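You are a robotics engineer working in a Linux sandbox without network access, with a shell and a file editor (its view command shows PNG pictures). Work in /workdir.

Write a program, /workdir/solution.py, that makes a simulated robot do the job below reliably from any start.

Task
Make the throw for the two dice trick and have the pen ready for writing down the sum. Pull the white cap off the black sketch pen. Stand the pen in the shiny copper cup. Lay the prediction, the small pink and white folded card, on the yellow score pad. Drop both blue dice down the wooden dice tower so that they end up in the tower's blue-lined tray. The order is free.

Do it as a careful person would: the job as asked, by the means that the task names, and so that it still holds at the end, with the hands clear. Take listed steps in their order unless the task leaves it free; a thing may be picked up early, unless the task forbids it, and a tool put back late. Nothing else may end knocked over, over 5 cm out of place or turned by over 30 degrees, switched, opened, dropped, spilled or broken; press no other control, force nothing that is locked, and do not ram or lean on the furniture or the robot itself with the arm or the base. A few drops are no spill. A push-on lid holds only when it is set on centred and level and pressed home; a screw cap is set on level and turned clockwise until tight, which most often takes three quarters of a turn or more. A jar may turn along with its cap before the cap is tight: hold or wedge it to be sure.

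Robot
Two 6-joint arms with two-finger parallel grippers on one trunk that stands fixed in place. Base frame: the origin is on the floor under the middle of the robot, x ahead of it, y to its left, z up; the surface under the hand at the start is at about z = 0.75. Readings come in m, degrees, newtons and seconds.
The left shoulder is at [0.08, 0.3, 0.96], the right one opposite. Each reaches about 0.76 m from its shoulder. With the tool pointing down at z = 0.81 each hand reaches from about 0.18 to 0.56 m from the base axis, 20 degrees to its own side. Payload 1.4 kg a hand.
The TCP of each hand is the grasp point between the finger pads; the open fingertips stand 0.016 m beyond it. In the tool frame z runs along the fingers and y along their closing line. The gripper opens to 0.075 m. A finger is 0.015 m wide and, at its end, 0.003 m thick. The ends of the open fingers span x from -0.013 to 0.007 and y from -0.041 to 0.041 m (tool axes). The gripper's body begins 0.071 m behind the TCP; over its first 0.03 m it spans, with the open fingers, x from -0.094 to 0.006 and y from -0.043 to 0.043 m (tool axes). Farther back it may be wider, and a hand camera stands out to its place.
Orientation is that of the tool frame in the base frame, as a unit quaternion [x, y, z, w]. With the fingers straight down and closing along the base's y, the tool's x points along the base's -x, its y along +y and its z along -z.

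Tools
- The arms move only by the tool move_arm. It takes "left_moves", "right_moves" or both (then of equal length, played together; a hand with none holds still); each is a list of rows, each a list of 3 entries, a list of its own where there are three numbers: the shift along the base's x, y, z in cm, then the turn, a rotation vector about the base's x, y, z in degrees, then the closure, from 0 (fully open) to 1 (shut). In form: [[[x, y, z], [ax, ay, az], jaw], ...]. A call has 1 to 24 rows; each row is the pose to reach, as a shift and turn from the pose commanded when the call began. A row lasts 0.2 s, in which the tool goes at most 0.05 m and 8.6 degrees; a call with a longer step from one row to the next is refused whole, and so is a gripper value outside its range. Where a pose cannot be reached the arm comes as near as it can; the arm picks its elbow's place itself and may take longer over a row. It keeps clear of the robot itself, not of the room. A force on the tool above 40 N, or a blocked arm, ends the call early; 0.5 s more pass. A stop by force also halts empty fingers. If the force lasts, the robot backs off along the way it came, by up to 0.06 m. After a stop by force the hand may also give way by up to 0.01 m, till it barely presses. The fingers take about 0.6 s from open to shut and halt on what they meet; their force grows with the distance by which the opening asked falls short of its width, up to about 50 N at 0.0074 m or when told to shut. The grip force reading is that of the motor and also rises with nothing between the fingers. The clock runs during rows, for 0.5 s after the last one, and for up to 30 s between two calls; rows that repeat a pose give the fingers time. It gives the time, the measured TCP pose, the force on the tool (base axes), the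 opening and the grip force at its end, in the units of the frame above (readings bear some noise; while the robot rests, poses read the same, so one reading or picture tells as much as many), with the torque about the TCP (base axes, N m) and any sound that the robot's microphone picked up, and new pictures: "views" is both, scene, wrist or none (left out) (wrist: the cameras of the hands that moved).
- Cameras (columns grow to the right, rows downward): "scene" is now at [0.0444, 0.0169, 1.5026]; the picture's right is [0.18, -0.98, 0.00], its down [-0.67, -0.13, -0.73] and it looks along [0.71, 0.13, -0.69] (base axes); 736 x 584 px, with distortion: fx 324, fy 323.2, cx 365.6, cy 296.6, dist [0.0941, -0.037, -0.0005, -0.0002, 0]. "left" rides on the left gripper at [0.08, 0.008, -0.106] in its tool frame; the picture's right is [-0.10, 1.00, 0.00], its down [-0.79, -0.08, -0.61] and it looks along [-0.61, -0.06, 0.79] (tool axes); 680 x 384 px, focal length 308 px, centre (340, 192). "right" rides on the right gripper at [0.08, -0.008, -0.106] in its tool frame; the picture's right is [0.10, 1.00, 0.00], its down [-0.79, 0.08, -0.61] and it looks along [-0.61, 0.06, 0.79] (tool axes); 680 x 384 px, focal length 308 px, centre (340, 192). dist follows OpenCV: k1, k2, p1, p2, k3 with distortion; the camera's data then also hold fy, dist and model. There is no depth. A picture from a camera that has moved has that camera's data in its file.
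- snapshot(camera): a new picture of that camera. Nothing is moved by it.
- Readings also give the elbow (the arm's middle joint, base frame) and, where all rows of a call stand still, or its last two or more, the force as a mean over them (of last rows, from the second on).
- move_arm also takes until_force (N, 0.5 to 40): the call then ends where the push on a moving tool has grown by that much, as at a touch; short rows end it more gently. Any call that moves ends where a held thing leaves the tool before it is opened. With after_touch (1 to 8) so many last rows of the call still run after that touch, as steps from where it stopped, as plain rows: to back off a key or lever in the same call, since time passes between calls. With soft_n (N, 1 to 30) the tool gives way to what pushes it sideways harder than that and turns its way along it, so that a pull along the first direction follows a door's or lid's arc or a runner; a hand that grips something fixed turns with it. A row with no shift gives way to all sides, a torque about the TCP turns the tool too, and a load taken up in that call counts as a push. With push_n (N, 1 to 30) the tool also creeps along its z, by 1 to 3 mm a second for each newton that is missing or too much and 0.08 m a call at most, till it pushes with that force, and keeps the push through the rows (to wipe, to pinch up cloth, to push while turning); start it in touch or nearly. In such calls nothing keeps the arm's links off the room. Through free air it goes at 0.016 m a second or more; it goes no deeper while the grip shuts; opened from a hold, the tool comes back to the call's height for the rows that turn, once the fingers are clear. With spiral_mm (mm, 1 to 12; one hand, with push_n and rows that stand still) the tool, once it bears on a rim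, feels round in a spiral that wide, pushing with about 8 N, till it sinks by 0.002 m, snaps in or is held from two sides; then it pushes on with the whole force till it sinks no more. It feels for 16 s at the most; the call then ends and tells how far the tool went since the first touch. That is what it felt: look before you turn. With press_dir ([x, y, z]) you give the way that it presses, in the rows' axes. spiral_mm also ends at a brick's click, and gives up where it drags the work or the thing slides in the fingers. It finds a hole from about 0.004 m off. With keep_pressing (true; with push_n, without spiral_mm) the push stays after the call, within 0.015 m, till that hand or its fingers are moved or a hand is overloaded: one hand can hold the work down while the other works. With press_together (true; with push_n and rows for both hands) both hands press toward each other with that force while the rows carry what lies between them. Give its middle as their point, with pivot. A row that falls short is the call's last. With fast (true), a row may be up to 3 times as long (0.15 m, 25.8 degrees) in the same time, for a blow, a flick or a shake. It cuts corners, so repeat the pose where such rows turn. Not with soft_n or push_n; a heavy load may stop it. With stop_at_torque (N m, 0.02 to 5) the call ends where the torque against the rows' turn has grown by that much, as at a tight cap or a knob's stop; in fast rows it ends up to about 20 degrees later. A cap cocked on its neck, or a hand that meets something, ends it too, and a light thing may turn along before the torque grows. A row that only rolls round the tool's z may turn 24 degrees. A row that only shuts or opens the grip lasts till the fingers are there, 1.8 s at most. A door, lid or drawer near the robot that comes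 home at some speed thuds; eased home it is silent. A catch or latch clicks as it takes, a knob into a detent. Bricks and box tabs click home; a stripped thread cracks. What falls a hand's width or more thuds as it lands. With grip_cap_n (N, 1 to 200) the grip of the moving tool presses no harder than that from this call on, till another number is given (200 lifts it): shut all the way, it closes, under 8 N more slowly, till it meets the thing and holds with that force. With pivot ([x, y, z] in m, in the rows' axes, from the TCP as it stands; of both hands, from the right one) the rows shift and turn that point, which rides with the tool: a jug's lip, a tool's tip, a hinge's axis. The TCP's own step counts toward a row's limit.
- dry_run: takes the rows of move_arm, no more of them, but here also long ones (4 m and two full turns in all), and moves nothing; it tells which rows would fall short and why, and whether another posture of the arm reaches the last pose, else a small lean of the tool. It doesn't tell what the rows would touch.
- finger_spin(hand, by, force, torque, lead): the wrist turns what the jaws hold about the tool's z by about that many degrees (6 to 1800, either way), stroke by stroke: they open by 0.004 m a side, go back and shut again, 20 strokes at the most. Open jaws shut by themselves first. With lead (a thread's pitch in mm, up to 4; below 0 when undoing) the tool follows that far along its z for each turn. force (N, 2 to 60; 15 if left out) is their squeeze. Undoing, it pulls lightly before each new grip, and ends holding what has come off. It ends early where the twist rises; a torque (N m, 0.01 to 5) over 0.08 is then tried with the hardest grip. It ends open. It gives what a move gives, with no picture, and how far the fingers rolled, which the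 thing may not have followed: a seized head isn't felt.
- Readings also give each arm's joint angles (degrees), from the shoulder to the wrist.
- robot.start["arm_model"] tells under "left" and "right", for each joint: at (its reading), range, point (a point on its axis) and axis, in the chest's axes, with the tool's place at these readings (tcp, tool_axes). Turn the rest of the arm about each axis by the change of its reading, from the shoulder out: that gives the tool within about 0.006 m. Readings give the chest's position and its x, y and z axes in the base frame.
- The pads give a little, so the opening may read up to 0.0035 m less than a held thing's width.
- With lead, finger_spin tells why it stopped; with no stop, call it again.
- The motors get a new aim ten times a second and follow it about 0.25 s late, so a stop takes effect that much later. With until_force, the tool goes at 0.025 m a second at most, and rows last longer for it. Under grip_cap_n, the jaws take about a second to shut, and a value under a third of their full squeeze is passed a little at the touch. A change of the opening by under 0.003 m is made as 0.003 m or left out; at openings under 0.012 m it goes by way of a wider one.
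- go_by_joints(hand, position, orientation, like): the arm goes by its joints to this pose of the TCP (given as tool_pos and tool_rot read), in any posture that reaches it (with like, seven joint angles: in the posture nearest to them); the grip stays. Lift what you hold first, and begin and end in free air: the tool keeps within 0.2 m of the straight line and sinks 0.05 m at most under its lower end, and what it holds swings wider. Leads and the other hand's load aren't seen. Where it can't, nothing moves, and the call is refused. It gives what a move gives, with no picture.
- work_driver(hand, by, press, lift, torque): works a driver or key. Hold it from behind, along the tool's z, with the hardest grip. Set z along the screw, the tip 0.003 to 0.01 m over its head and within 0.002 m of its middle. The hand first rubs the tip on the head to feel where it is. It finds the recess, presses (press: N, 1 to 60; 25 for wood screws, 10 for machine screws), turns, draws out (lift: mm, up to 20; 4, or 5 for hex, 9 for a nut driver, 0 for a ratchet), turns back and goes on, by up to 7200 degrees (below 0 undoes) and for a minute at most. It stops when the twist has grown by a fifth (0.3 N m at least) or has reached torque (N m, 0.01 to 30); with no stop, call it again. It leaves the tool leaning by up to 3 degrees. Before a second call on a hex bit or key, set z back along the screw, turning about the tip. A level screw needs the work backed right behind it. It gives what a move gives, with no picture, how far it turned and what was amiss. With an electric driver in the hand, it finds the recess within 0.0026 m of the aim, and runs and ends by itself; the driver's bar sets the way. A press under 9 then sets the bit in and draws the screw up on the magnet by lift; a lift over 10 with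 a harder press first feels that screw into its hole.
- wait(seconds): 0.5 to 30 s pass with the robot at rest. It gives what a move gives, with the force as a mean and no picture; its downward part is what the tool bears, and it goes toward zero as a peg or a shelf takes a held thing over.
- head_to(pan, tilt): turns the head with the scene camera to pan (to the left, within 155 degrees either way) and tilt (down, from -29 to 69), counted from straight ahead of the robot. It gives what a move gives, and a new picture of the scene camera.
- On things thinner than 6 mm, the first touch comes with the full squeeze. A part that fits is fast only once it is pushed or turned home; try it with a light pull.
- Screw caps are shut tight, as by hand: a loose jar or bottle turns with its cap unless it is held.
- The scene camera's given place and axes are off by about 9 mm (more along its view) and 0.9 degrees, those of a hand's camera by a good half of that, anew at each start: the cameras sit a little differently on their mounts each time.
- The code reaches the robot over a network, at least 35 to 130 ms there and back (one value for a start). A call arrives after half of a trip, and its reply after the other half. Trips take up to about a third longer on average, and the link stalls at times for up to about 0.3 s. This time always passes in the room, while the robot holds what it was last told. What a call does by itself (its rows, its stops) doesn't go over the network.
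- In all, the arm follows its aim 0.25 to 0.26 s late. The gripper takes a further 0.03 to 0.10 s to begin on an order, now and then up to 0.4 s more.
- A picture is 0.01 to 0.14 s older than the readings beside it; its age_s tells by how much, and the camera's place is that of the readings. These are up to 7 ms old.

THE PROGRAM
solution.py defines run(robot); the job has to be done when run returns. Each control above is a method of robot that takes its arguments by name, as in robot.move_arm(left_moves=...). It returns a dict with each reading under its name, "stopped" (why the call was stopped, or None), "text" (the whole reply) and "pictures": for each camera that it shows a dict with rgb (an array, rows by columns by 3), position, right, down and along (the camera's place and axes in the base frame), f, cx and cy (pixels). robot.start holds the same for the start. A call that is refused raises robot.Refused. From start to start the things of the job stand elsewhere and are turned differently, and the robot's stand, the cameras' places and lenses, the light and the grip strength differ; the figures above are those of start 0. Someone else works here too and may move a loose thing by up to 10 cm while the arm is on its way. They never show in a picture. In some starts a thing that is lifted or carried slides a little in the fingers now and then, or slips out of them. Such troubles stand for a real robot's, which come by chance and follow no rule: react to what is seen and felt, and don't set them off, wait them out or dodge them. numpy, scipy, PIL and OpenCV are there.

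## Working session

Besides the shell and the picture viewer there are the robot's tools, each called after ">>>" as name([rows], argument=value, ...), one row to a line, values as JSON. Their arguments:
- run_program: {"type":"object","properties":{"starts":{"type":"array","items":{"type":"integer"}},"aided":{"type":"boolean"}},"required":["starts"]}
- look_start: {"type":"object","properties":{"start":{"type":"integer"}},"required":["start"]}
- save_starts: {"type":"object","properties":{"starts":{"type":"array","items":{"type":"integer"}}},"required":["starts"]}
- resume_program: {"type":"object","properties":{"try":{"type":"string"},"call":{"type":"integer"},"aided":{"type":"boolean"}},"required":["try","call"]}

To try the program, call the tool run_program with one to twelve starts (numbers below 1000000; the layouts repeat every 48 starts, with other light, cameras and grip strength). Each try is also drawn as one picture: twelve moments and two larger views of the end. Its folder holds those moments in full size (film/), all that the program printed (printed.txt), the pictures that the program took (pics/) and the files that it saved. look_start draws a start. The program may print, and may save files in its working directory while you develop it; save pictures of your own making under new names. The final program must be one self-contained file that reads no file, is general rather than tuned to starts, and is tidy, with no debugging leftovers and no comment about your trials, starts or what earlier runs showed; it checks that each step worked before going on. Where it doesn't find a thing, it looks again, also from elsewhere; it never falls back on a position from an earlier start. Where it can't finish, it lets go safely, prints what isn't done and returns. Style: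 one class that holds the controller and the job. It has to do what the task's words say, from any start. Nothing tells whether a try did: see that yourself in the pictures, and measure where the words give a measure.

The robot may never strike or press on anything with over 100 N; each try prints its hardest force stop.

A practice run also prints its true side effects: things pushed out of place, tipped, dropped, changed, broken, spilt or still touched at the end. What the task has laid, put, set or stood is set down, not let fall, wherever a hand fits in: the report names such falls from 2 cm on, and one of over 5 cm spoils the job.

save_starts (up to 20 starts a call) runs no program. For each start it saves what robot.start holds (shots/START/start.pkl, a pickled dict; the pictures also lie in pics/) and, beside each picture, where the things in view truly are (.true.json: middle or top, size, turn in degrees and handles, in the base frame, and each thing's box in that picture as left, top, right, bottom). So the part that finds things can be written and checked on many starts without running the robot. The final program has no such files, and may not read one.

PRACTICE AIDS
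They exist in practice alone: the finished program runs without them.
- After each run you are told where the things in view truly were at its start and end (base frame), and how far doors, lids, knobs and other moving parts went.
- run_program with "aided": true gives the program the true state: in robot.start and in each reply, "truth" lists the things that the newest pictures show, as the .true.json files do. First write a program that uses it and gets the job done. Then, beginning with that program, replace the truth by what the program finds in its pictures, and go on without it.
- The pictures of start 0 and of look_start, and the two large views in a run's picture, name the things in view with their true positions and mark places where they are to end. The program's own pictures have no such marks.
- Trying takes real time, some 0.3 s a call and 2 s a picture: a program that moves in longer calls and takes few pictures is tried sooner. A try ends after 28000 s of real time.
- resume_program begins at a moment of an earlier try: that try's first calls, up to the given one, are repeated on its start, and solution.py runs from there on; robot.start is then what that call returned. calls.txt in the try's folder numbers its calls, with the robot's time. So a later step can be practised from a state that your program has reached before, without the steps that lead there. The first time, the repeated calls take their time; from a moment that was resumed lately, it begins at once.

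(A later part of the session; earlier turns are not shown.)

```bash
cd /workdir; head -c 29000 src/g_skills.py
```

```text
    # ------------------------------------------------------------------------ picking and placing

    def plan_pick(self, name, place, grasps, onward, hands=HANDS):
        """The hand and grasp that take a thing most easily and suit what follows, or None."""
        options, without, spare = [], self.touching(name, place), -min(0.002 * self.setbacks, MARGIN)
        for hand in hands:
            clearance = self.clearance_test(hand, opening_for(name), NO_LOAD, without, low=True, spare=spare)
            options += [(cost + self.random.uniform(0, 0.4 * self.setbacks) +
                         hardship(hand, chain(place, grasp), clearance, HOVER), hand, grasp) for cost, grasp in grasps]
        lowest, plan = np.inf, None
        for cost, hand, grasp in sorted(options, key=first):
            if cost < lowest and (total := cost + onward(hand, grasp)[0]) < lowest:
                lowest, plan = total, (hand, grasp)
        return plan

    def inspect(self, name):
        """Takes a close look at a thing and returns the views; the hand's alone decides where the two disagree."""
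        point, turns = middle_of(name, self.places[name]), range(0, kind_of(name).period, 90)
        for hand in hands_by_range(point):
            if self.go_to_see(hand, point):
                views = self.glance(hand, name)
                if not (self.locate(name, views, turns) or self.locate(name, views[:1], turns)):
                    self.doubt(name)
                return views
        return []

    def confirm(self, target, points, view, test):
        """Tells whether a test holds for the head's view or, failing that, for a close look at points of a target."""
        if target not in self.places:
            return False
        if test(view):
            return True
        points = placed(self.places[target], np.array(points))
        for hand in hands_by_range(points.mean(axis=0)):
            self.grip(hand, FULL_OPENING)
            if self.go_to_see(hand, *points):
                view = self.look(hand)
                self.locate(target, [view])
                if test(view):
                    return True
        return False

    def close_on(self, hand, name, pose):
        """Comes down the last bit onto a pose, shuts the fingers and checks what they hold."""
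        self.glide(hand, pose, 0.25)
        least, most = HELD_WIDTHS[name.split()[-1]]
        if not least <= self.grip(hand, 0.0) <= most:
            self.grip(hand, opening_for(name))
            self.glide(hand, raised(pose, HOVER))
            raise RuntimeError(f"the {hand} hand missed the {name}")

    def take(self, name, grasps, hand, grasp):
        """Grips a thing by a planned grasp, or by one close to it that suits what the hand sees; returns its pose."""
        planned = chain(self.places[name], grasp)
        self.grip(hand, opening_for(name))
        self.travel(hand, raised(planned, HOVER))
        self.watch(hand, name)
        place = self.places[name]
        poses = [(cost, chain(place, other)) for cost, other in grasps if abs(other[1][2, 2] - grasp[1][2, 2]) < 0.01]
        options = [(cost + turn / 15, pose) for cost, pose in poses
                   if (turn := length(turn_between(planned[1], pose[1]))) < 25 and length(pose[0] - planned[0]) < 0.025]
        clearance = self.clearance_test(hand, without=self.touching(name, place), low=True, spare=-MARGIN)
        pose = self.easiest(hand, options, clearance, 0.03)[1]
        if pose is None:
            raise RuntimeError(f"the {name} has been moved")
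        self.glide(hand, raised(pose, 0.04))
        self.glide(hand, raised(pose, 0.015), settle=True)
        if not self.has_stayed(hand, name):
            raise RuntimeError(f"the {name} has been moved")
        self.close_on(hand, name, pose)
        self.held[hand] = name, chain(undo(self.places.pop(name)), pose)
        return pose

    def pick_up(self, name, grasps, hand, grasp):
        self.glide(hand, raised(self.take(name, grasps, hand, grasp), HOVER))

    def check_hold(self, hand):
        """The name of what a hand holds; raises where it has slipped out."""
        if not self.holds(hand):
            raise RuntimeError(f"the {self.held[hand][0]} has slipped out of the {hand} hand")
        return self.held[hand][0]

    def plan_put(self, hand, name, grasp, places, without=()):
        """Of (cost, place) options for a held thing, the easiest: its cost and the pose of the TCP."""
        clearance = self.clearance_test(hand, opening_for(name), load_spheres(name, grasp), [name, *without], low=True,
                                        partner=OTHER[hand] in self.held)
        return self.easiest(hand, [(cost, chain(place, grasp)) for cost, place in places], clearance)

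    def let_go(self, hand, pose, rise=HOVER, opening=None):
        """Lets go of the held thing and backs off upward from a pose."""
        name = self.held[hand][0]
        self.places[name] = self.in_hand(hand)
        del self.held[hand]
        self.grip(hand, opening or opening_for(name))
        self.glide(hand, raised(pose, rise))

    def release(self, hand, pose, rise=HOVER, opening=None):
        """Lowers the held thing till the TCP has a pose and lets go of it there."""
        self.glide(hand, pose, 0.25)
        self.check_hold(hand)
        self.let_go(hand, pose, rise, opening)

    def free_places(self, name, near, headings):
        """Costs and places on the bare table for a thing, the nearer to a point the cheaper."""
        size = radius_of(name)
        spots = map_points(np.argwhere((self.room > size + 0.025)[::12, ::12]) * 12)
        spots = sorted(spots, key=lambda spot: length(spot[:2] - near[:2]))[:60]
        return [(12 * length(spot[:2] - near[:2]) + ramp(self.room[map_cells(spot)][0], size + 0.07, size),
                 lying(spot - rot_z(heading) @ kind_of(name).mark.mean(axis=0), heading))
                for spot in spots for heading in headings]

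    def set_down(self, hand, places):
        """Sets the held thing down at the easiest of (cost, place) options, as low as the hand can get."""
        name, grasp = self.held[hand]
        poses = (self.plan_put(hand, name, grasp, [(cost, raised(place, rise)) for cost, place in places])[1]
                 for rise in (0.001, 0.004, 0.01, 0.018))
        pose = next((pose for pose in poses if pose is not None), None)
        if pose is None:
            raise RuntimeError(f"the {hand} hand finds no room for the {name}")
        self.travel(hand, raised(pose, HOVER))
        self.look(hand)
        self.glide(hand, raised(pose, 0.015), settle=True)
        self.release(hand, pose)
        self.room = np.minimum(self.room, map_range(middle_of(name, self.places[name])) - radius_of(name))

    def shift(self, name, grasps, headings, is_handy):
        """Moves a thing to a free place from where the job can be done with it."""
        places = []
        for cost, place in sorted(self.free_places(name, np.array([0.4, 0.0]), headings), key=first)[:150]:
            if len(places) < 12 and is_handy(place):
                places.append((cost, place))
        plan = self.plan_pick(name, self.places[name], grasps,
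                              lambda hand, grasp: self.plan_put(hand, name, grasp, places))
        if plan is not None:
            self.pick_up(name, grasps, *plan)
            self.set_down(plan[0], places)
        return plan is not None

    def bring_to(self, hand, target, plan, rise=HOVER):
        """Carries the held thing over a target, which a look from there confirms; returns the pose to release it."""
        for _ in range(4):
            pose, before = plan()[1], middle_of(target, self.places[target])
            if pose is None:
                break
            self.travel(hand, raised(pose, rise))
            self.watch(hand, target)
            moved = middle_of(target, self.places[target]) - before
            if length(moved) < 0.015:
                pose = pose[0] + moved, pose[1]
                self.glide(hand, raised(pose, rise), settle=True)
                self.glide(hand, raised(pose, 0.012), settle=True)
                if self.has_stayed(hand, target):
                    return pose
                self.glide(hand, raised(pose, rise))
                raise RuntimeError(f"the {target} has moved")
        raise RuntimeError(f"the {hand} hand can't get to the {target}")

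    # ------------------------------------------------------------------------ the tower

    def plan_slide(self, place):
        return self.plan_pick("tower", self.places["tower"], RIM_GRASPS,
                              lambda hand, grasp: self.plan_put(hand, "tower", grasp, [(0.0, place)]))

    def slide_tower(self, place):
        """Takes the tower by its rim and slides it to a place, with most of its weight off the table."""
        if (plan := self.plan_slide(place)) is None:
            raise RuntimeError("no hand can slide the tower")
        hand, grasp = plan
        start, goal = self.take("tower", RIM_GRASPS, hand, grasp), chain(place, grasp)
        self.tower_home = self.tower_home or self.in_hand(hand)
        try:
            for pose in (raised(start, SKIM), raised(goal, SKIM), goal):
                self.glide(hand, pose, 0.25)
        finally:
            self.let_go(hand, self.pose(hand))
        self.watch(hand, "tower")
        shift, turn = chain(undo(place), self.places["tower"])
        if length(shift[:2]) > 0.025 or abs(heading_of(turn[:, 0])) > 15:
            raise RuntimeError("the tower hasn't come along")

    def risk_of_loss(self, tower):
        """Grows with the share of stray dice that no hand could fetch, and as the guarding hand has to stretch."""
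        posts, strays = placed(tower, np.array([BAFFLE_END, OVER_TRAY])), placed(tower, STRAYS)
        shaft = posts[0], np.eye(3), SHAFT_HEIGHT * UP, 1.5 * SHAFT_HALF
        fetched = [any(range_from(hand, stray) < 0.72 and not share_hidden([stray], arm_base(hand), [shaft])
                       for hand in HANDS) for stray in strays[self.table_top[map_cells(strays)]]]
        stretch = min(max(range_from(hand, post) for hand in HANDS) for post in posts)
        return (1.1 - sum(fetched) / len(strays)) * (1 + 1.5 * ramp(stretch, 0.72, 0.79))

    def can_fetch(self, name):
        return (self.plan_pick(name, self.places[name], DIE_GRASPS, lambda *_: (0.0, None)) is not None or
                any(self.plan_rake(hand, name, STROKES[0])[1] is not None for hand in HANDS))

    def suits_tower(self, place):
        """Tells whether the tower can be slid to a place, and the dice can still be fetched with it there."""
        now = self.places["tower"]
        way = np.vstack([placed(step, FOOTPRINT) for step in between(now, place, 3)])
        gaps = [solid_distance(solid, way) for solid in self.obstacles(["tower"])]
        gaps.append(map_distance(self.clutter | ~self.table_top)[map_cells(way)])
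        if np.min(gaps) < 0.025 or self.plan_slide(place) is None:
            return False
        self.places["tower"] = place
        suits = all(self.can_fetch(name) for name in DICE if name in self.places)
        self.places["tower"] = now
        return suits

    def safer_place(self):
        """A place for the tower where a die that jumps out is much less likely to be lost, or None."""
        home = self.tower_home or self.places["tower"]
        options, limit = [], self.risk_of_loss(self.places["tower"]) - 0.4
        for x, y, turn in product(np.linspace(-0.21, 0.06, 10), np.linspace(-0.09, 0.15, 9), range(-45, 46, 15)):
            place, effort = (home[0] + [x, y, 0], rot_z(turn) @ home[1]), 0.6 * np.hypot(x, y) + abs(turn) / 800
            if effort < limit and (cost := effort + self.risk_of_loss(place)) < limit:
                options.append((cost, place))
        return next((place for _, place in sorted(options, key=first)[:150] if self.suits_tower(place)), None)

    def put_tower_back(self):
        self.need("tower")
        self.slide_tower(self.tower_home)
        self.tower_home = None

    def tower_is_home(self, _):
        return self.tower_home is None

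    # ------------------------------------------------------------------------ the dice

    def plan_drop(self, hand):
        """The die is let go close over the top baffle's end or, at the limit of reach, a little nearer the arm."""
        tower, options = self.places["tower"], []
        middle = placed(tower, np.array([0.0, SHAFT_MIDDLE, BAFFLE_END[2]]))
        bearing = bearing_from(hand, middle)
        spots = ((0, placed(tower, BAFFLE_END)), (4, middle - 0.015 * rot_z(bearing)[:, 0]))
        for (cost, spot), fall, swing, tilt in product(spots, FALLS, range(-40, 41, 10), range(20, 91, 5)):
            axes = tool_axes(bearing + swing, tilt)
            cost += 250 * (fall - FALLS[0]) + abs(swing) / 40 + abs(tilt - 40) / 40
            options.append((cost, (spot + fall * UP - axes @ PINCH, axes)))
        return self.easiest(hand, options, self.clearance_test(hand, DROP_OPENING, NO_LOAD, spare=0.003))

    def plan_guard(self, hand, partner=False):
        """Where a hand, on its side, best covers the tray's far end, so that a lively die doesn't jump out."""
        if self.setbacks >= MOST_SETBACKS // 2:
            return np.inf, None
        options = []
        for shift in product(np.linspace(-0.045, 0.045, 7), np.linspace(-0.075, 0.03, 8), (-0.009, 0.0, 0.005)):
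            point = placed(self.places["tower"], OVER_TRAY + shift)
            for swing, roll in product(range(-45, 46, 15), (90, -90)):
                axes = tool_axes(bearing_from(hand, point) + swing, 75, roll)
                cost = 100 * np.hypot(1.5 * shift[0], shift[1]) + 150 * shift[2] + abs(swing) / 60
                options.append((cost, (point - axes @ PALM, axes)))
        clearance = self.clearance_test(hand, DROP_OPENING, NO_LOAD, partner=partner, spare=-0.001)
        return self.easiest(hand, options, clearance, 0.04)

    def plan_rake(self, hand, name, stroke):
        top = placed(self.places[name], DIE * UP)
        clearance = self.clearance_test(hand, 0.0, without=[name], low=True)
        options = []
        for swing, tilt, roll in product(range(-50, 51, 10), range(47, 75, 3), (90, -90)):
            heading = bearing_from(hand, top) + swing
            axes = tool_axes(heading, tilt, roll)
            pose = top + rot_z(heading) @ RAKE_TIP - axes @ FINGERTIP.mean(axis=0), axes
            cost = tilt / 30 + abs(swing) / 20 + hardship(hand, drawn_back(pose, stroke), clearance, 0.04)
            options.append((cost, pose))
        return self.easiest(hand, options, clearance, 0.03)

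    def rake(self, name):
        """Draws a die that is out of reach nearer, with the shut fingers on its top."""
        top = placed(self.places[name], DIE * UP)
        plans = [(cost - 50 * stroke, pose, hand, stroke) for hand, stroke in product(HANDS, STROKES)
                 for cost, pose in [self.plan_rake(hand, name, stroke)]]
        _, pose, hand, stroke = min(plans, key=first)
        if pose is None:
            raise RuntimeError(f"no hand reaches the {name}")
        self.grip(hand, 0.0)
        self.travel(hand, raised(pose, 0.03))
        self.watch(hand, name)
        moved = placed(self.places[name], DIE * UP) - top
        if length(moved) > 0.015:
            raise RuntimeError(f"the {name} has been moved")
        start = pose[0] + moved, pose[1]
        end = drawn_back(start, stroke)
        self.glide(hand, raised(start, 0.018), settle=True)
        for station in (start, end, raised(end, 0.04)):
            self.glide(hand, station, 0.25)

    def drop_die(self, hand):
        """Lets the held die fall down the tower, while the other hand guards the tray if it reaches there."""
        pose, other = self.bring_to(hand, "tower", lambda: self.plan_drop(hand)), OTHER[hand]
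        self.glide(hand, pose, 0.25)
        name = self.check_hold(hand)
        self.delivered["tower"] += 1
        guard = self.plan_guard(other, partner=True)[1]
        if guard is not None:
            self.grip(other, DROP_OPENING)
            self.travel(other, raised(guard, 0.03))
            self.glide(other, guard, settle=True)
        self.release(hand, pose, opening=DROP_OPENING)
        del self.places[name]
        if guard is not None:
            self.glide(other, raised(guard, 0.04))

    def throw_die(self):
        self.need("tower")
        if not any(name in self.places for name in DICE):
            self.need(DICE[0])
        if self.setbacks < MOST_SETBACKS // 2 and (place := self.safer_place()):
            return self.slide_tower(place)
        name = min((name for name in DICE if name in self.places), key=lambda name: self.places[name][0][0])
        self.inspect(name)
        costs = {hand: self.plan_drop(hand)[0] + 2 * min(self.plan_guard(OTHER[hand])[0], UNGUARDED) for hand in HANDS}
        for hands in ([hand for hand in HANDS if costs[hand] < min(costs.values()) + 6], HANDS):

            def plan(place):
                return self.plan_pick(name, place, DIE_GRASPS, lambda hand, _: (costs[hand], None), hands)

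            if (found := plan(self.places[name])) is not None:
                self.pick_up(name, DIE_GRASPS, *found)
                return self.drop_die(found[0])
            if self.shift(name, DIE_GRASPS, range(0, 360, 30), plan):
                return
        self.rake(name)

    def dice_in_tray(self, view):
        """The points at which a view shows dice in the tray."""
        up_to_ramp = np.vstack([LINING, LINING + [0.0, 0.02, 0.0]])
        tray = paint(np.zeros_like(view["valid"]), view, [placed(self.places["tower"], up_to_ramp)], 1, 6)
        view, points = {**view, "valid": view["valid"] * tray * (colour(view, "blue") > 0.5)}, []
        for _ in DICE:
            quality, place = max(find("throw", [view], self.work_area, 2), key=first, default=(0, None))
            if quality < KINDS["throw"].least:
                break
            points.append(place[0])
            paint(view["valid"], view, body_of("throw", place), 0, 3)
        return points

    def dice_are_thrown(self, view):
        """The shaft may hide part of the tray, so a die also counts that lies well away from one seen before."""
        seen = []

        def shows_both(view):
            points = self.dice_in_tray(view)
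            seen.extend(points)
            return len(points) == len(DICE) or any(length(one - other) > 2 * DIE for one in points for other in seen)

        return (self.delivered["tower"] >= len(DICE) and not any(name in self.places for name in DICE) and
                self.confirm("tower", TRAY_SPOTS, view, shows_both))

    # ------------------------------------------------------------------------ the card

    def plan_laying(self, hand, grasp):
        pad = self.places["pad"][0]
        inward = rot_z(bearing_from(hand, pad))[:, 0]
        level = TABLE + PAD_HEIGHT + 0.002
        places = [(80 * short, lying(pad - short * inward, heading, level))
                  for short in (0.0, 0.01, 0.02) for heading in range(0, 360, 15)]
        return self.plan_put(hand, "card", grasp, places, ["pad"])

    def lay_card(self):
        self.need("pad", "card")
        self.inspect("card")

        def plan(place):
            return self.plan_pick("card", place, CARD_GRASPS, self.plan_laying)

        if (found := plan(self.places["card"])) is None:
            if not self.shift("card", CARD_GRASPS, range(0, 360, 45), plan):
                raise RuntimeError("no hand can take the card")
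            return
        hand = found[0]
        self.pick_up("card", CARD_GRASPS, *found)
        self.release(hand, self.bring_to(hand, "pad", lambda: self.plan_laying(hand, self.held[hand][1])))
        self.delivered["pad"] += 1

    def share_covered(self, view):
        """The share of the pad's middle that doesn't have the yellow of its paper."""
        middle = placed(self.places["pad"], block(np.array(PAD_HALF) - 0.014, PAD_HEIGHT, PAD_HEIGHT))
        middle = paint(np.zeros_like(view["valid"]), view, [middle], 1) * view["valid"] > 0
        if middle.sum() < 100:
            return 0.0
        yellow, light = (view["warm"] - view["red"])[middle], view["light"][middle]
        return float(((yellow < np.median(yellow) - 0.1) | ((yellow < 0.1) & (light < 0.88 * np.median(light)))).mean())

    def card_is_laid(self, view):
        return (self.delivered["pad"] > 0 and
                self.confirm("pad", [PAD_HEIGHT * UP], view, lambda view: self.share_covered(view) > 0.08))

    # ------------------------------------------------------------------------ the pen

    def plan_meeting(self, name, grasp):
        """Where the right hand best holds the pen out to the left one: the cost and the pose of its TCP."""
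        clearance = self.clearance_test("left", opening_for(name), NO_LOAD, [name])
        pulled = CAP_GRASP[0] + [PULLS[0], 0, 0], CAP_GRASP[1]
        options = []
        for x, y, height, heading in product((0.33, 0.37, 0.41), (-0.08, -0.03), (0.05, 0.085, 0.12), (90, 70, 110)):
            place = lying((x, y), heading, TABLE + height)
            cost = 20 * height + abs(heading - 90) / 40 + 10 * abs(x - 0.37)
            cost += ramp(self.room[map_cells(place[0])][0], 0.08, 0)
            cost += sum(hardship("left", chain(place, other), clearance, 0.04) for other in (pulled, TIP_GRASP))
            options.append((cost, chain(place, grasp)))
        clearance = self.clearance_test("right", 0.01, load_spheres(name, grasp), [name])
        return self.easiest("right", options, clearance, 0.04)

    def come_over(self, name, grasp):
        """Brings the left hand over a part of the pen that the right one holds out; returns its view from there."""
        self.grip("left", opening_for(name))
        self.travel("left", raised(chain(self.in_hand("right"), grasp), 0.04))
        view = self.look("left")
        self.check_hold("right")
        return view

    def refit_held(self, view):
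        """Renews, by its cap in a view, how the pen lies in the right hand; returns by how much it has tipped."""
        place = self.in_hand("right")

        def varied(tip, aside):
            return chain(place, (BUTT - rot_y(tip) @ BUTT + [0, aside, 0], rot_y(tip)))

        def fit(values):
            return likeness("cap", chain(varied(*values), CAP_SEAT), [view])

        rough = max(product(range(-15, 31, 3), np.linspace(-0.012, 0.012, 9)), key=fit)
        quality, values = climb(fit, rough, (1.5, 0.0015), 3)
        if quality < KINDS["cap"].least:
            return 0.0
        self.held["right"] = "pen", chain(undo(varied(*values)), self.pose("right"))
        return abs(values[0])

    def hold_out(self):
        """The right hand holds the pen out level; while it wears its cap, the left one comes over that and checks."""
        for _ in range(4):
            pose = self.plan_meeting(*self.held["right"])[1]
            if pose is None:
                break
            self.travel("right", pose)
            self.look("right")
            if not self.capped or self.refit_held(self.come_over("cap", CAP_GRASP)) < 4:
                return
        raise RuntimeError("the right hand can't hold the pen out")

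    def take_from_right(self, name, grasp):
        """The left hand grips the part of the pen that it has come over."""
        pose = chain(self.in_hand("right"), grasp)
        self.glide("left", raised(pose, 0.015), settle=True)
        self.close_on("left", name, pose)
        return pose

    def pull_cap(self, home):
        """The left hand pulls the cap off the pen in the right one and sets it down near a point."""
        position, axes = self.take_from_right("cap", CAP_GRASP)
        along = self.in_hand("right")[1][:, 0]

        def are_apart():
            return (self.pose("left")[0] - chain(self.in_hand("right"), CAP_GRASP)[0]) @ along > CAP_LENGTH + 0.01

        self.capped = False
        self.held = {"left": ("cap", chain(undo(CAP_SEAT), CAP_GRASP)), "right": ("barrel", self.held["right"][1])}
        for pull in PULLS:
            if all(map(self.holds, HANDS)) and not are_apart():
                with suppress(RuntimeError):
                    self.glide("left", (position + pull * along, axes), 0.2)
        if not self.holds("right"):
            self.held["left"] = "pen", CAP_GRASP
        elif not are_apart():
            del self.held["left"]
        if not (all(map(self.holds, HANDS)) and are_apart()):
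            raise RuntimeError("the cap hasn't come off in the hand")
        self.set_down("left", self.free_places("cap", home, range(0, 360, 20)))

    def find_pen(self):
        """Takes a close look at the pen, sees whether it wears its cap and returns its name."""
        name = "pen" if self.capped else "barrel"
        self.need("cup", name)
        views = self.inspect(name)
        if views and not self.capped:
            place = self.places[name]
            place = fit_place("pen", views, middle_of(name, place), heading_of(place[1][:, 0]) + np.array([0, 180]))[1]
            if likeness("cap", chain(place, CAP_SEAT), views) > 0.4:
                self.capped, name = True, "pen"
                self.places = {other: self.places[other] for other in self.places if other not in ("barrel", "cap")}
                self.note(name, place)
        return name

    def plan_standing(self, grasp):
        floor = placed(self.places["cup"], (CUP_FLOOR + 0.008) * UP)
        options = [(abs(lean) / 10, chain((floor - CAP_RADIUS * axes[:, 2], axes), grasp))
                   for heading, lean in product(range(0, 360, 20), (0, 8, -8))
                   for axes in [rot_z(heading) @ rot_y(lean - 90)]]
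        return self.easiest("left", options, self.clearance_test("left", 0.02, NO_LOAD), CUP_HEIGHT + 0.015)

    def stand_pen(self):
        name = self.find_pen()
        home = placed(self.places[name], CAP_ON.mean(axis=0))

        def plan(place):
            return self.plan_pick(name, place, BUTT_GRASPS, lambda *_: (0.0, None), ["right"])

        if (found := plan(self.places[name])) is None:
            if not self.shift(name, PEN_GRASPS, (90, 60), plan):
                raise RuntimeError("no hand can take the pen")
            return
        self.pick_up(name, BUTT_GRASPS, *found)
        self.hold_out()
        if self.capped:
            self.pull_cap(home)
        self.come_over("barrel", TIP_GRASP)
        self.take_from_right("barrel", TIP_GRASP)
        self.held = {"left": ("barrel", TIP_GRASP)}
        self.grip("right", opening_for("barrel"))
        position, axes = self.pose("right")
        self.glide("right", (position - 0.07 * self.in_hand("left")[1][:, 0] + 0.04 * UP, axes))
        rise = CUP_HEIGHT + 0.015
        self.release("left", self.bring_to("left", "cup", lambda: self.plan_standing(TIP_GRASP), rise), rise)
        del self.places["barrel"]
        self.delivered["cup"] += 1

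    def standing_likeness(self, view):
        """How well a line, greyer than the copper or darker than the table, fits a pen that stands in the cup."""
        cup = self.places["cup"]
        rim = project(view, placed(cup, ring(CUP_RIM, CUP_HEIGHT))).astype(np.int32)
        valid = cv2.polylines(view["valid"].copy(), [rim], True, 0, 8)
        weights = np.dstack([valid, paint(0.5 * valid, view, body_of("cup", cup), 0, 3)])
        image = np.dstack([view["red"], np.log(view["light"])])

        def fit(heading, out, lean):
            along = (rot_z(heading) @ rot_y(lean))[:, 2]
            at_rim = placed(cup, CUP_HEIGHT * UP) + out * rot_z(heading)[:, 0]
            across = np.cross(along, at_rim - view["at"]) / length(at_rim - view["at"])
            if length(across) < 0.4:
                return 0.0
            line = at_rim + np.outer(np.linspace(-0.05, 0.035, 24), along)
            aside = 2.2 * PEN_RADIUS * across / length(across)
            middle, *sides = (sample(image, project(view, points)) for points in (line, line + aside, line - aside))
            depth = (np.minimum(*sides) - middle) * sample(weights, project(view, line))
            return float(ramp(depth.max(axis=1), 0.1, 0.25).mean())

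        stances = [(0.002, 0), (0.006, 0), (0.012, 0)] + [(CUP_RIM - PEN_RADIUS, lean) for lean in (14, 24, 34)]
        rough = sorted(product(range(0, 360, 6), stances), key=lambda option: -fit(option[0], *option[1]))
        return max(climb(lambda stance: fit(*stance), (heading, *stance), (3, 0.002, 3), 2)[0]
                   for heading, stance in rough[:3])

    def pen_is_stood(self, view):
        return (self.delivered["cup"] > 0 and
                self.confirm("cup", [CUP_HEIGHT * UP], view, lambda view: self.standing_likeness(view) > 0.5))

    # ------------------------------------------------------------------------ the job

    def clear_up(self):
        """Frees the hands from wherever a step was broken off, and sets down what they hold."""
      
```

```bash
cd /workdir; tail -c +29001 src/g_skills.py; cat src/z_run.py
```

```text
  self.reading = self.robot.wait(seconds=1.0)
        self.held = {hand: held for hand, held in self.held.items() if self.holds(hand)}
        for hand in HANDS:
            if hand not in self.held and self.closure[hand] > 0.9:
                self.grip(hand, 0.04)
            pose = self.pose(hand)
            if pose[0][2] < TABLE + HOVER + 0.02 and solve(hand, *raised(pose, 0.04)) is not None:
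                self.glide(hand, raised(pose, 0.04))
            self.anchor(hand)
        for hand, (name, _) in list(self.held.items()):
            self.set_down(hand, self.free_places(name, np.array([0.42, 0.05 * SIDE[hand]]), range(0, 360, 30)))

    def attempt(self, action):
        """Tells whether an action ran to its end; where it didn't, says why."""
        try:
            action()
        except Exception as trouble:
            print("Setback:", trouble)
            self.setbacks += 1
            return False
        return True

    def recover(self):
        if not any(self.attempt(self.clear_up) for _ in range(3)):
            for hand in list(self.held):
                del self.held[hand]
                self.grip(hand, FULL_OPENING)

    def advance(self):
        """Checks the parts of the job in turn and works on the first open one that isn't given up."""
        view = self.survey()
        for part, (is_done, step) in self.parts.items():
            self.part, self.setbacks = part, self.past_setbacks[part]
            self.done[part] = is_done(view)
            if not self.done[part] and self.setbacks < MOST_SETBACKS:
                return step()
        self.part = None

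    def run(self):
        if not self.attempt(self.prepare):
            self.recover()
        for _ in range(MOST_STEPS):
            if not self.attempt(self.advance):
                self.recover()
            elif self.part is None:
                break
            self.past_setbacks[self.part] = self.setbacks
        for hand in HANDS:
            self.attempt(lambda: self.park(hand))
        for part in self.parts:
            print("Done:" if self.done.get(part) else "NOT done:", part)


def run(robot):
    DiceTrick(robot).run()
```

```bash
cd /workdir; cat runs/054_start24032/dev.txt | cut -c1-200 | sed -n 200,330p
```

```text
    travel left [577, -173, 1039]h-43t75 ->  err [-2.4, -0.3, 1.7] F [-1.9, 1.3, 1.2] #115 0.2s
    hand_view left True -> view116 play [0.0, 0.0, 0.0, 0.0, 0.0, 0.0] #116 0.2s
    locate tower [view116,view117] -> True [570, -272, 750]h-8 q=0.79 #117 2.5s
    glide left [575, -177, 1039]h-43t75 ->  err [-0.9, 1.0, 1.0] F [-8.0, 7.7, -2.8] #118 0.0s
    glide left [575, -177, 1001]h-43t75 ->  err [-0.4, 1.9, -4.6] F [-4.9, 4.0, -1.5] #121 0.0s
    hand_view left False -> view122 play [0.0, 0.0, 0.0, 0.0, 0.0, 0.0] #122 0.0s
    locate tower [view122,view123] -> True [570, -272, 750]h-8 q=0.81 #123 2.7s
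   glide left [575, -177, 989]h-43t75 0.25 ->  err [-0.3, 1.9, -1.5] F [-1.6, 1.3, 0.0] #124 0.0s
   plan_guard right -> [1.93,[605, -337, 817]h-97t75]  #124 0.5s
   grip right 0.03 -> 0.03  #125 0.0s
   travel right [605, -337, 847]h-97t75 ->  err [0.5, -1.4, 0.9] F [-2.8, 0.0, 2.1] #127 0.3s
   glide right [605, -337, 817]h-97t75 ->  err [1.0, -0.6, 0.2] F [-2.3, 0.5, 3.1] #128 0.0s
   > release left [575, -177, 989]h-43t75 #129
    glide left [575, -177, 989]h-43t75 0.25 ->  err [-0.7, -0.3, -0.3] F [-7.7, 7.1, -0.8] #129 0.0s
    > let_go left [575, -177, 989]h-43t75 0.05 0.03 #130
     grip left 0.03 -> 0.03  #130 0.0s
     glide left [575, -177, 1039]h-43t75 ->  err [-1.4, -0.8, -1.3] F [-5.7, 5.4, -2.1] #131 0.0s
   glide right [605, -337, 857]h-97t75 ->  err [-0.5, 0.1, -1.8] F [2.1, -0.5, -3.0] #132 0.0s
 > survey  #133
  locate tower [view137] -> True [572, -268, 750]h-7 q=0.77 #137 5.9s
  locate cup [view137] -> True [368, 179, 750]h0 q=0.87 #137 0.3s
  locate pad [view137] -> True [738, 64, 750]h-23 q=0.90 #137 0.4s
  locate first die [view137] -> False - #137 0.6s
  locate second die [view137] -> False - #137 0.5s
  locate pen [view137] -> True [448, -15, 750]h94 q=0.67 #137 2.2s
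  locate card [view137] -> True [529, 226, 750]h-131 q=0.91 #137 1.0s
 dice_in_tray view137 -> [[0.541, -0.371, 0.75]]  #137 0.5s
 grip right 0.075 -> 0.0752  #138 0.0s
 travel right [437, -308, 895]h-3t30 ->  err [-1.4, -0.8, -2.0] F [-1.3, -0.4, 1.2] #139 0.1s
 hand_view right True -> view140 play [-0.1, 0.0, 0.0, 0.1, 0.0, 0.2] #140 0.5s
 locate tower [view140] -> True [572, -269, 750]h-7 q=0.81 #140 3.2s
 dice_in_tray view140 -> [[0.543, -0.369, 0.75]]  #140 0.2s
 grip left 0.075 -> 0.0748  #141 0.0s
 travel left [400, -249, 969]h39t42 ->  err [0.9, 1.1, 2.6] F [-5.4, 6.2, -1.3] #144 0.4s
 hand_view left True -> view145 play [0.1, 0.0, 0.0, 0.1, -0.1, -0.1] #145 0.5s
 locate tower [view145] -> True [571, -271, 750]h-7 q=0.82 #145 3.0s
 dice_in_tray view145 -> [[0.544, -0.369, 0.75]]  #145 0.4s
 > throw_die  #146
  > need tower #146
  > need first die #146
   travel left [400, 342, 880]h9t0 ->  err [-3.4, -0.9, -2.1] F [4.1, 0.2, 0.3] #146 0.2s
   hand_view left True -> view147 play [0.0, 0.0, -0.0, -0.1, -0.1, -0.0] #147 0.5s
   locate first die [view147] -> False - #147 0.7s
   travel left [528, 332, 885]h6t30 ->  err [-0.7, 1.6, -0.7] F [-4.7, 0.3, -0.9] #148 0.1s
   hand_view left True -> view149 play [-0.1, -0.0, -0.1, -0.1, 0.0, 0.1] #149 0.5s
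   locate first die [view149] -> False - #149 0.6s
   travel left [548, 127, 885]h-18t30 ->  err [-0.0, -1.1, 1.5] F [0.6, 1.3, 1.1] #150 0.1s
   hand_view left True -> view151 play [-0.1, -0.0, -0.0, -0.0, 0.1, 0.1] #151 0.4s
   locate first die [view151] -> False - #151 0.0s
   travel left [395, 110, 880]h-54t0 ->  err [-2.1, 0.1, -1.8] F [3.7, -2.0, -0.4] #152 0.1s
   hand_view left True -> view153 play [-0.1, 0.0, 0.0, -0.0, 0.1, 0.1] #153 0.4s
   locate first die [view153] -> False - #153 0.0s
   travel right [373, -148, 925]h-4t0 ->  err [1.2, -0.9, -0.6] F [-4.3, -2.6, -1.4] #155 0.3s
   hand_view right True -> view156 play [-0.0, -0.0, -0.0, -0.0, 0.1, 0.0] #156 0.5s
   locate first die [view156] -> False - #156 0.0s
   travel right [472, -111, 924]h-12t30 ->  err [-1.9, -2.1, -4.3] F [-2.8, -2.4, -0.6] #157 0.1s
   hand_view right True -> view158 play [-0.0, -0.0, -0.0, -0.0, 0.0, -0.0] #158 0.4s
   locate first die [view158] -> False - #158 0.0s
   travel right [555, -387, 877]h-11t30 ->  err [-1.5, 0.0, 0.1] F [-0.2, 0.7, 2.1] #159 0.4s
   hand_view right True -> view160 play [0.1, -0.0, -0.1, -0.1, -0.1, -0.0] #160 0.5s
   locate first die [view160] -> False - #160 0.0s
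   travel right [401, -404, 870]h-18t0 ->  err [-1.7, 2.5, -1.8] F [3.4, -0.3, -0.9] #161 0.1s
   hand_view right True -> view162 play [0.1, -0.0, -0.0, -0.0, -0.2, -0.0] #162 0.4s
   locate first die [view162] -> False - #162 0.0s
TROUBLE the first die is nowhere to be seen #162
 > clear_up  #163
 > survey  #166
  locate tower [view167] -> True [571, -268, 750]h-7 q=0.77 #167 4.9s
  locate cup [view167] -> True [367, 179, 750]h0 q=0.87 #167 0.2s
  locate pad [view167] -> True [737, 64, 750]h158 q=0.89 #167 0.3s
  locate first die [view167] -> False - #167 0.6s
  locate second die [view167] -> False - #167 0.6s
  locate pen [view167] -> True [446, -15, 750]h94 q=0.67 #167 1.9s
  locate card [view167] -> True [529, 225, 750]h-131 q=0.91 #167 0.8s
 dice_in_tray view167 -> [[0.54, -0.371, 0.75]]  #167 0.4s
 grip right 0.075 -> 0.0752  #168 0.0s
 travel right [423, -307, 986]h-3t15 ->  err [1.2, 2.0, -1.7] F [-4.0, 0.0, -1.9] #169 0.1s
 hand_view right True -> view170 play [-0.1, -0.0, -0.0, 0.0, 0.0, 0.1] #170 0.5s
 locate tower [view170] -> True [572, -269, 750]h-8 q=0.84 #170 2.7s
 dice_in_tray view170 -> [[0.539, -0.369, 0.75]]  #170 0.4s
 grip left 0.075 -> 0.0748  #171 0.0s
 travel left [400, -249, 968]h39t42 ->  err [1.3, 0.6, 2.0] F [-4.1, 6.6, -0.7] #174 0.4s
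 hand_view left True -> view175 play [0.1, 0.0, 0.0, 0.1, -0.1, -0.0] #175 0.5s
 locate tower [view175] -> True [571, -271, 750]h-7 q=0.83 #175 2.3s
 dice_in_tray view175 -> [[0.542, -0.369, 0.75]]  #175 0.4s
 > throw_die  #176
  > need tower #176
  > need first die #176
   travel left [393, 364, 879]h-41t0 ->  err [-2.9, -0.9, -1.4] F [3.7, 0.1, -0.5] #176 0.1s
   hand_view left True -> view177 play [0.1, -0.0, -0.0, -0.1, -0.1, -0.1] #177 0.4s
   locate first die [view177] -> False - #177 0.0s
   travel left [528, 333, 885]h6t30 ->  err [-0.5, -0.5, 0.2] F [-4.2, -0.1, 0.5] #178 0.0s
   hand_view left True -> view179 play [-0.1, -0.0, -0.1, -0.1, 0.1, 0.1] #179 0.5s
   locate first die [view179] -> False - #179 0.5s
   travel left [572, 181, 885]h-43t30 ->  err [0.3, 0.3, 1.6] F [-6.2, 0.1, 0.0] #180 0.1s
   hand_view left True -> view181 play [-0.0, -0.0, -0.0, -0.0, -0.0, 0.1] #181 0.3s
   locate first die [view181] -> False - #181 0.0s
   travel left [402, 120, 879]h-79t0 ->  err [-0.4, 1.3, -1.8] F [4.5, -3.6, -0.2] #182 0.0s
   hand_view left True -> view183 play [-0.1, 0.0, 0.0, -0.0, 0.1, 0.1] #183 0.4s
   locate first die [view183] -> False - #183 0.2s
   travel right [372, -169, 925]h21t0 ->  err [-0.4, 0.2, 0.6] F [-2.8, -1.9, -0.3] #185 0.2s
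   hand_view right True -> view186 play [-0.0, -0.0, -0.0, 0.0, 0.1, 0.0] #186 0.4s
   locate first die [view186] -> False - #186 0.2s
   travel right [392, -94, 981]h-12t30 ->  err [-0.8, -0.6, -2.1] F [1.7, 0.3, -0.1] #187 0.1s
   hand_view right True -> view188 play [-0.0, -0.0, 0.0, 0.0, 0.0, -0.0] #188 0.4s
   locate first die [view188] -> False - #188 0.0s
   travel right [555, -387, 877]h-11t30 ->  err [0.6, 0.2, 1.7] F [1.2, 0.3, 2.3] #189 0.2s
   hand_view right True -> view190 play [0.1, -0.0, -0.0, -0.0, -0.1, -0.0] #190 0.4s
   locate first die [view190] -> False - #190 0.4s
   travel right [372, -416, 925]h7t0 ->  err [-1.9, 2.6, -2.0] F [1.6, -0.1, -0.8] #191 0.1s
   hand_view right True -> view192 play [0.0, -0.0, -0.0, -0.0, -0.1, -0.0] #192 0.4s
   locate first die [view192] -> False - #192 0.0s
TROUBLE the first die is nowhere to be seen #192
 > clear_up  #193
 > survey  #196
  locate tower [view197] -> True [571, -269, 750]h-7 q=0.78 #197 4.9s
  locate cup [view197] -> True [367, 178, 750]h0 q=0.87 #197 0.2s
  locate pad [view197] -> True [737, 64, 750]h158 q=0.89 #197 0.3s
  locate first die [view197] -> False - #197 0.6s
  locate second die [view197] -> False - #197 0.6s
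  locate pen [view197] -> True [447, -15, 750]h95 q=0.67 #197 2.1s
  locate card [view197] -> True [528, 224, 750]h-132 q=0.91 #197 0.9s
 dice_in_tray view197 -> [[0.539, -0.371, 0.75]]  #197 0.5s
 grip right 0.075 -> 0.0752  #198 0.0s
 travel right [436, -308, 895]h-3t30 ->  err [-2.0, -1.5, -2.4] F [-0.8, -1.0, 0.9] #199 0.1s
 hand_view right True -> view200 play [-0.1, -0.0, -0.0, 0.0, 0.1, 0.1] #200 0.4s
 locate tower [view200] -> True [571, -272, 750]h-8 q=0.81 #200 2.3s
 dice_in_tray view200 -> [[0.541, -0.369, 0.75]]  #200 0.2s
 grip left 0.075 -> 0.0748  #201 0.0s
 travel left [328, -228, 1036]h39t42 ->  err [0.7, 0.1, 1.1] F [-2.7, 5.7, -1.9] #204 0.3s
 hand_view left True -> view205 play [-0.0, 0.0, 0.0, 0.1, 0.0, -0.1] #205 0.4s
```

```bash
cd /workdir; cat dev/v.py; python3 dev/v.py 054_start24032 140 145 170 175; sed -n 330,380p runs/054_start24032/dev.txt | cut -c1-200
```

```text
"""usage: v.py run call[:colour[:thing]] ... ; shows pictures with models; importable"""
exec(open('/workdir/dev/load.py').read().split('RUNS=')[0]);exec('def undist'+open('/workdir/dev/load.py').read().split('def undist')[1])
def RUN(run):
    run=os.path.basename(glob.glob(f'/workdir/runs/{run}*')[0]);return LOG(run),pickle.load(open(f'/workdir/runs/{run}/views.pkl','rb'))
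def VIEW(L,V,c,cam=None):
    v=[v for v in V if v['call']==c and cam in(None,v['cam'])][0];p=L[c][2]['pictures'][v['cam']];z=2 if v['cam']=='scene' else 1
    w=make_view(p,z);w.update(v);w['valid']=np.unpackbits(v['valid'])[:w['red'].size].reshape(w['red'].shape).astype(np.float32);w['rgb']=undist(p,z);return w
def things(w):
    return {**w['places'],**{n:chain(w['poses'][h],undo(g)) for h,(n,g) in w['held'].items()}}
def draw(w,col=None,focus=None,models=True,zoom=1):
    im=bgr(w) if not col else cv2.cvtColor((np.clip(colour(w,col),0,1)*255).astype(np.uint8),cv2.COLOR_GRAY2BGR)
    im=cv2.resize(im,None,fx=zoom,fy=zoom,interpolation=cv2.INTER_CUBIC)
    if models:
        cv2.drawContours(im,cv2.findContours(cv2.resize(w['valid'],None,fx=zoom,fy=zoom).astype(np.uint8),cv2.RETR_LIST,cv2.CHAIN_APPROX_SIMPLE)[0],-1,(255,128,0),1)
        for n,p in things(w).items():
            for so in body_of(n,p):
                if ((so-w['at'])@w['axes'][2]).min()>0.01: cv2.polylines(im,[cv2.convexHull(((project(w,so)+.5)*zoom).astype(np.int32))],True,(0,255,0),1)
    if focus or w['cam']=='scene':
        c=project(w,middle_of(focus,things(w)[focus]) if focus else np.array([.5,.05,.78]));im=crop(im,c*zoom,680,384)
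    cv2.putText(im,f"{w['call']} {w['cam']}",(5,15),0,.5,(0,255,255));return im
def tr(r,names):
    return [(t['name'][-8:],t.get('centre'),t.get('yaw'),t.get('tilt'),t.get('now')) for t in r.get('truth',[]) if any(n in t['name'] for n in names)]
if __name__=='__main__':
    L,V=RUN(sys.argv[1]);ims=[]
    for a in sys.argv[2:]:
        a=(a.split(':')+['','',''])[:4];ims.append(draw(VIEW(L,V,int(a[0])),a[1].strip('-'),a[2].replace('_',' '),a[1]!='-',float(a[3] or 1)))
    montage(ims,'view/a.png',2)
 hand_view left True -> view205 play [-0.0, 0.0, 0.0, 0.1, 0.0, -0.1] #205 0.4s
 locate tower [view205] -> True [571, -270, 750]h-8 q=0.80 #205 1.9s
 dice_in_tray view205 -> [[0.544, -0.371, 0.75]]  #205 0.3s
 > put_tower_back  #206
  > need tower #206
  > slide_tower [690, -294, 750]h-9 #206
   plan_pick tower [571, -270, 750]h-8 [36]  -> [right,[-8, 34, 223]h0t60]  #205 0.0s
   grip right 0.04 -> 0.04  #206 0.0s
   travel right [567, -235, 1023]h-8t60 ->  err [-0.2, -1.5, -0.5] F [2.7, 0.1, 2.3] #209 0.5s
   hand_view right True -> view210 play [0.0, 0.0, 0.0, 0.0, 0.0, 0.0] #210 0.3s
   locate tower [view210,view211] -> True [570, -267, 750]h-8 q=0.79 #211 2.7s
   glide right [566, -232, 1013]h-8t60 ->  err [-0.1, -1.3, -1.0] F [0.9, -0.9, 1.6] #212 0.0s
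   glide right [566, -232, 988]h-8t60 ->  err [-0.7, -0.9, -1.2] F [-3.4, -0.9, 0.6] #213 0.0s
   hand_view right False -> view214 play [0.0, 0.0, 0.0, 0.0, 0.0, 0.0] #214 0.0s
   locate tower [view214,view215] -> True [570, -266, 750]h-8 q=0.80 #215 4.0s
   > close_on right tower [566, -232, 973]h-8t60 #216
    glide right [566, -232, 973]h-8t60 0.25 ->  err [-0.1, -1.1, -0.9] F [-0.2, -0.4, 1.0] #216 0.0s
    grip right 0 -> 0.0056  #217 0.0s
   glide right [566, -232, 983]h-8t60 0.25 ->  err [-1.2, -0.9, -10.5] F [0.6, -0.1, -4.9] #218 0.0s
   glide right [687, -259, 983]h-9t60 0.25 ->  err [-5.5, 4.9, -9.8] F [-9.1, -0.5, -2.5] #220 0.0s
   glide right [687, -259, 973]h-9t60 0.25 ->  err [-2.8, 4.3, -2.4] F [-1.3, 1.1, 2.3] #221 0.0s
   > let_go right [684, -254, 971]h-9t59 #222
    grip right 0.04 -> 0.0396  #222 0.0s
    glide right [684, -254, 1021]h-9t59 ->  err [0.2, -3.1, 0.4] F [-7.2, -0.6, -2.0] #223 0.0s
   hand_view right True -> view224 play [0.0, 0.0, 0.0, 0.0, 0.0, 0.0] #224 0.2s
   locate tower [view224,view225] -> True [685, -284, 750]h-7 q=0.69 #225 2.7s
 > survey  #226
  locate tower [view227] -> True [687, -286, 750]h-7 q=0.68 #227 3.3s
  locate cup [view227] -> True [367, 178, 750]h0 q=0.87 #227 0.1s
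  locate pad [view227] -> True [736, 64, 750]h-22 q=0.89 #227 0.2s
  locate first die [view227] -> False - #227 0.3s
  locate second die [view227] -> False - #227 0.3s
  locate pen [view227] -> True [447, -16, 750]h95 q=0.67 #227 1.1s
  locate card [view227] -> True [528, 224, 750]h-131 q=0.91 #227 0.5s
 dice_in_tray view227 -> [[0.658, -0.39, 0.75]]  #227 0.2s
 grip right 0.075 -> 0.0748  #228 0.0s
 travel right [553, -323, 895]h-4t30 ->  err [0.4, -1.8, 0.1] F [-3.4, -0.9, -0.1] #229 0.1s
 hand_view right True -> view230 play [-0.1, -0.1, -0.0, 0.0, 0.1, 0.1] #230 0.2s
 locate tower [view230] -> True [687, -287, 750]h-8 q=0.81 #230 1.6s
 dice_in_tray view230 -> [[0.655, -0.386, 0.75]]  #230 0.1s
 grip left 0.075 -> 0.0748  #231 0.0s
 travel left [408, -200, 975]h-9t42 ->  err [0.9, -0.2, 1.6] F [-3.1, 5.4, -0.6] #234 0.2s
 hand_view left True -> view235 play [-0.0, 0.0, 0.0, 0.1, 0.0, -0.1] #235 0.3s
 locate tower [view235] -> True [686, -287, 750]h-8 q=0.51 #235 1.2s
 dice_in_tray view235 -> [[0.661, -0.39, 0.75]]  #235 0.2s
 > lay_card  #236
  > need pad card #236
  > inspect card #236
   travel left [471, 219, 879]h-9t15 ->  err [-2.1, 0.4, -1.6] F [4.6, -0.7, -0.2] #236 0.1s
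   hand_view left True -> view237 play [0.0, 0.0, -0.0, -0.0, -0.1, 0.0] #237 0.3s
   locate card [view237,view238]  -> True [528, 225, 750]h-131 q=0.90 #238 0.4s
```

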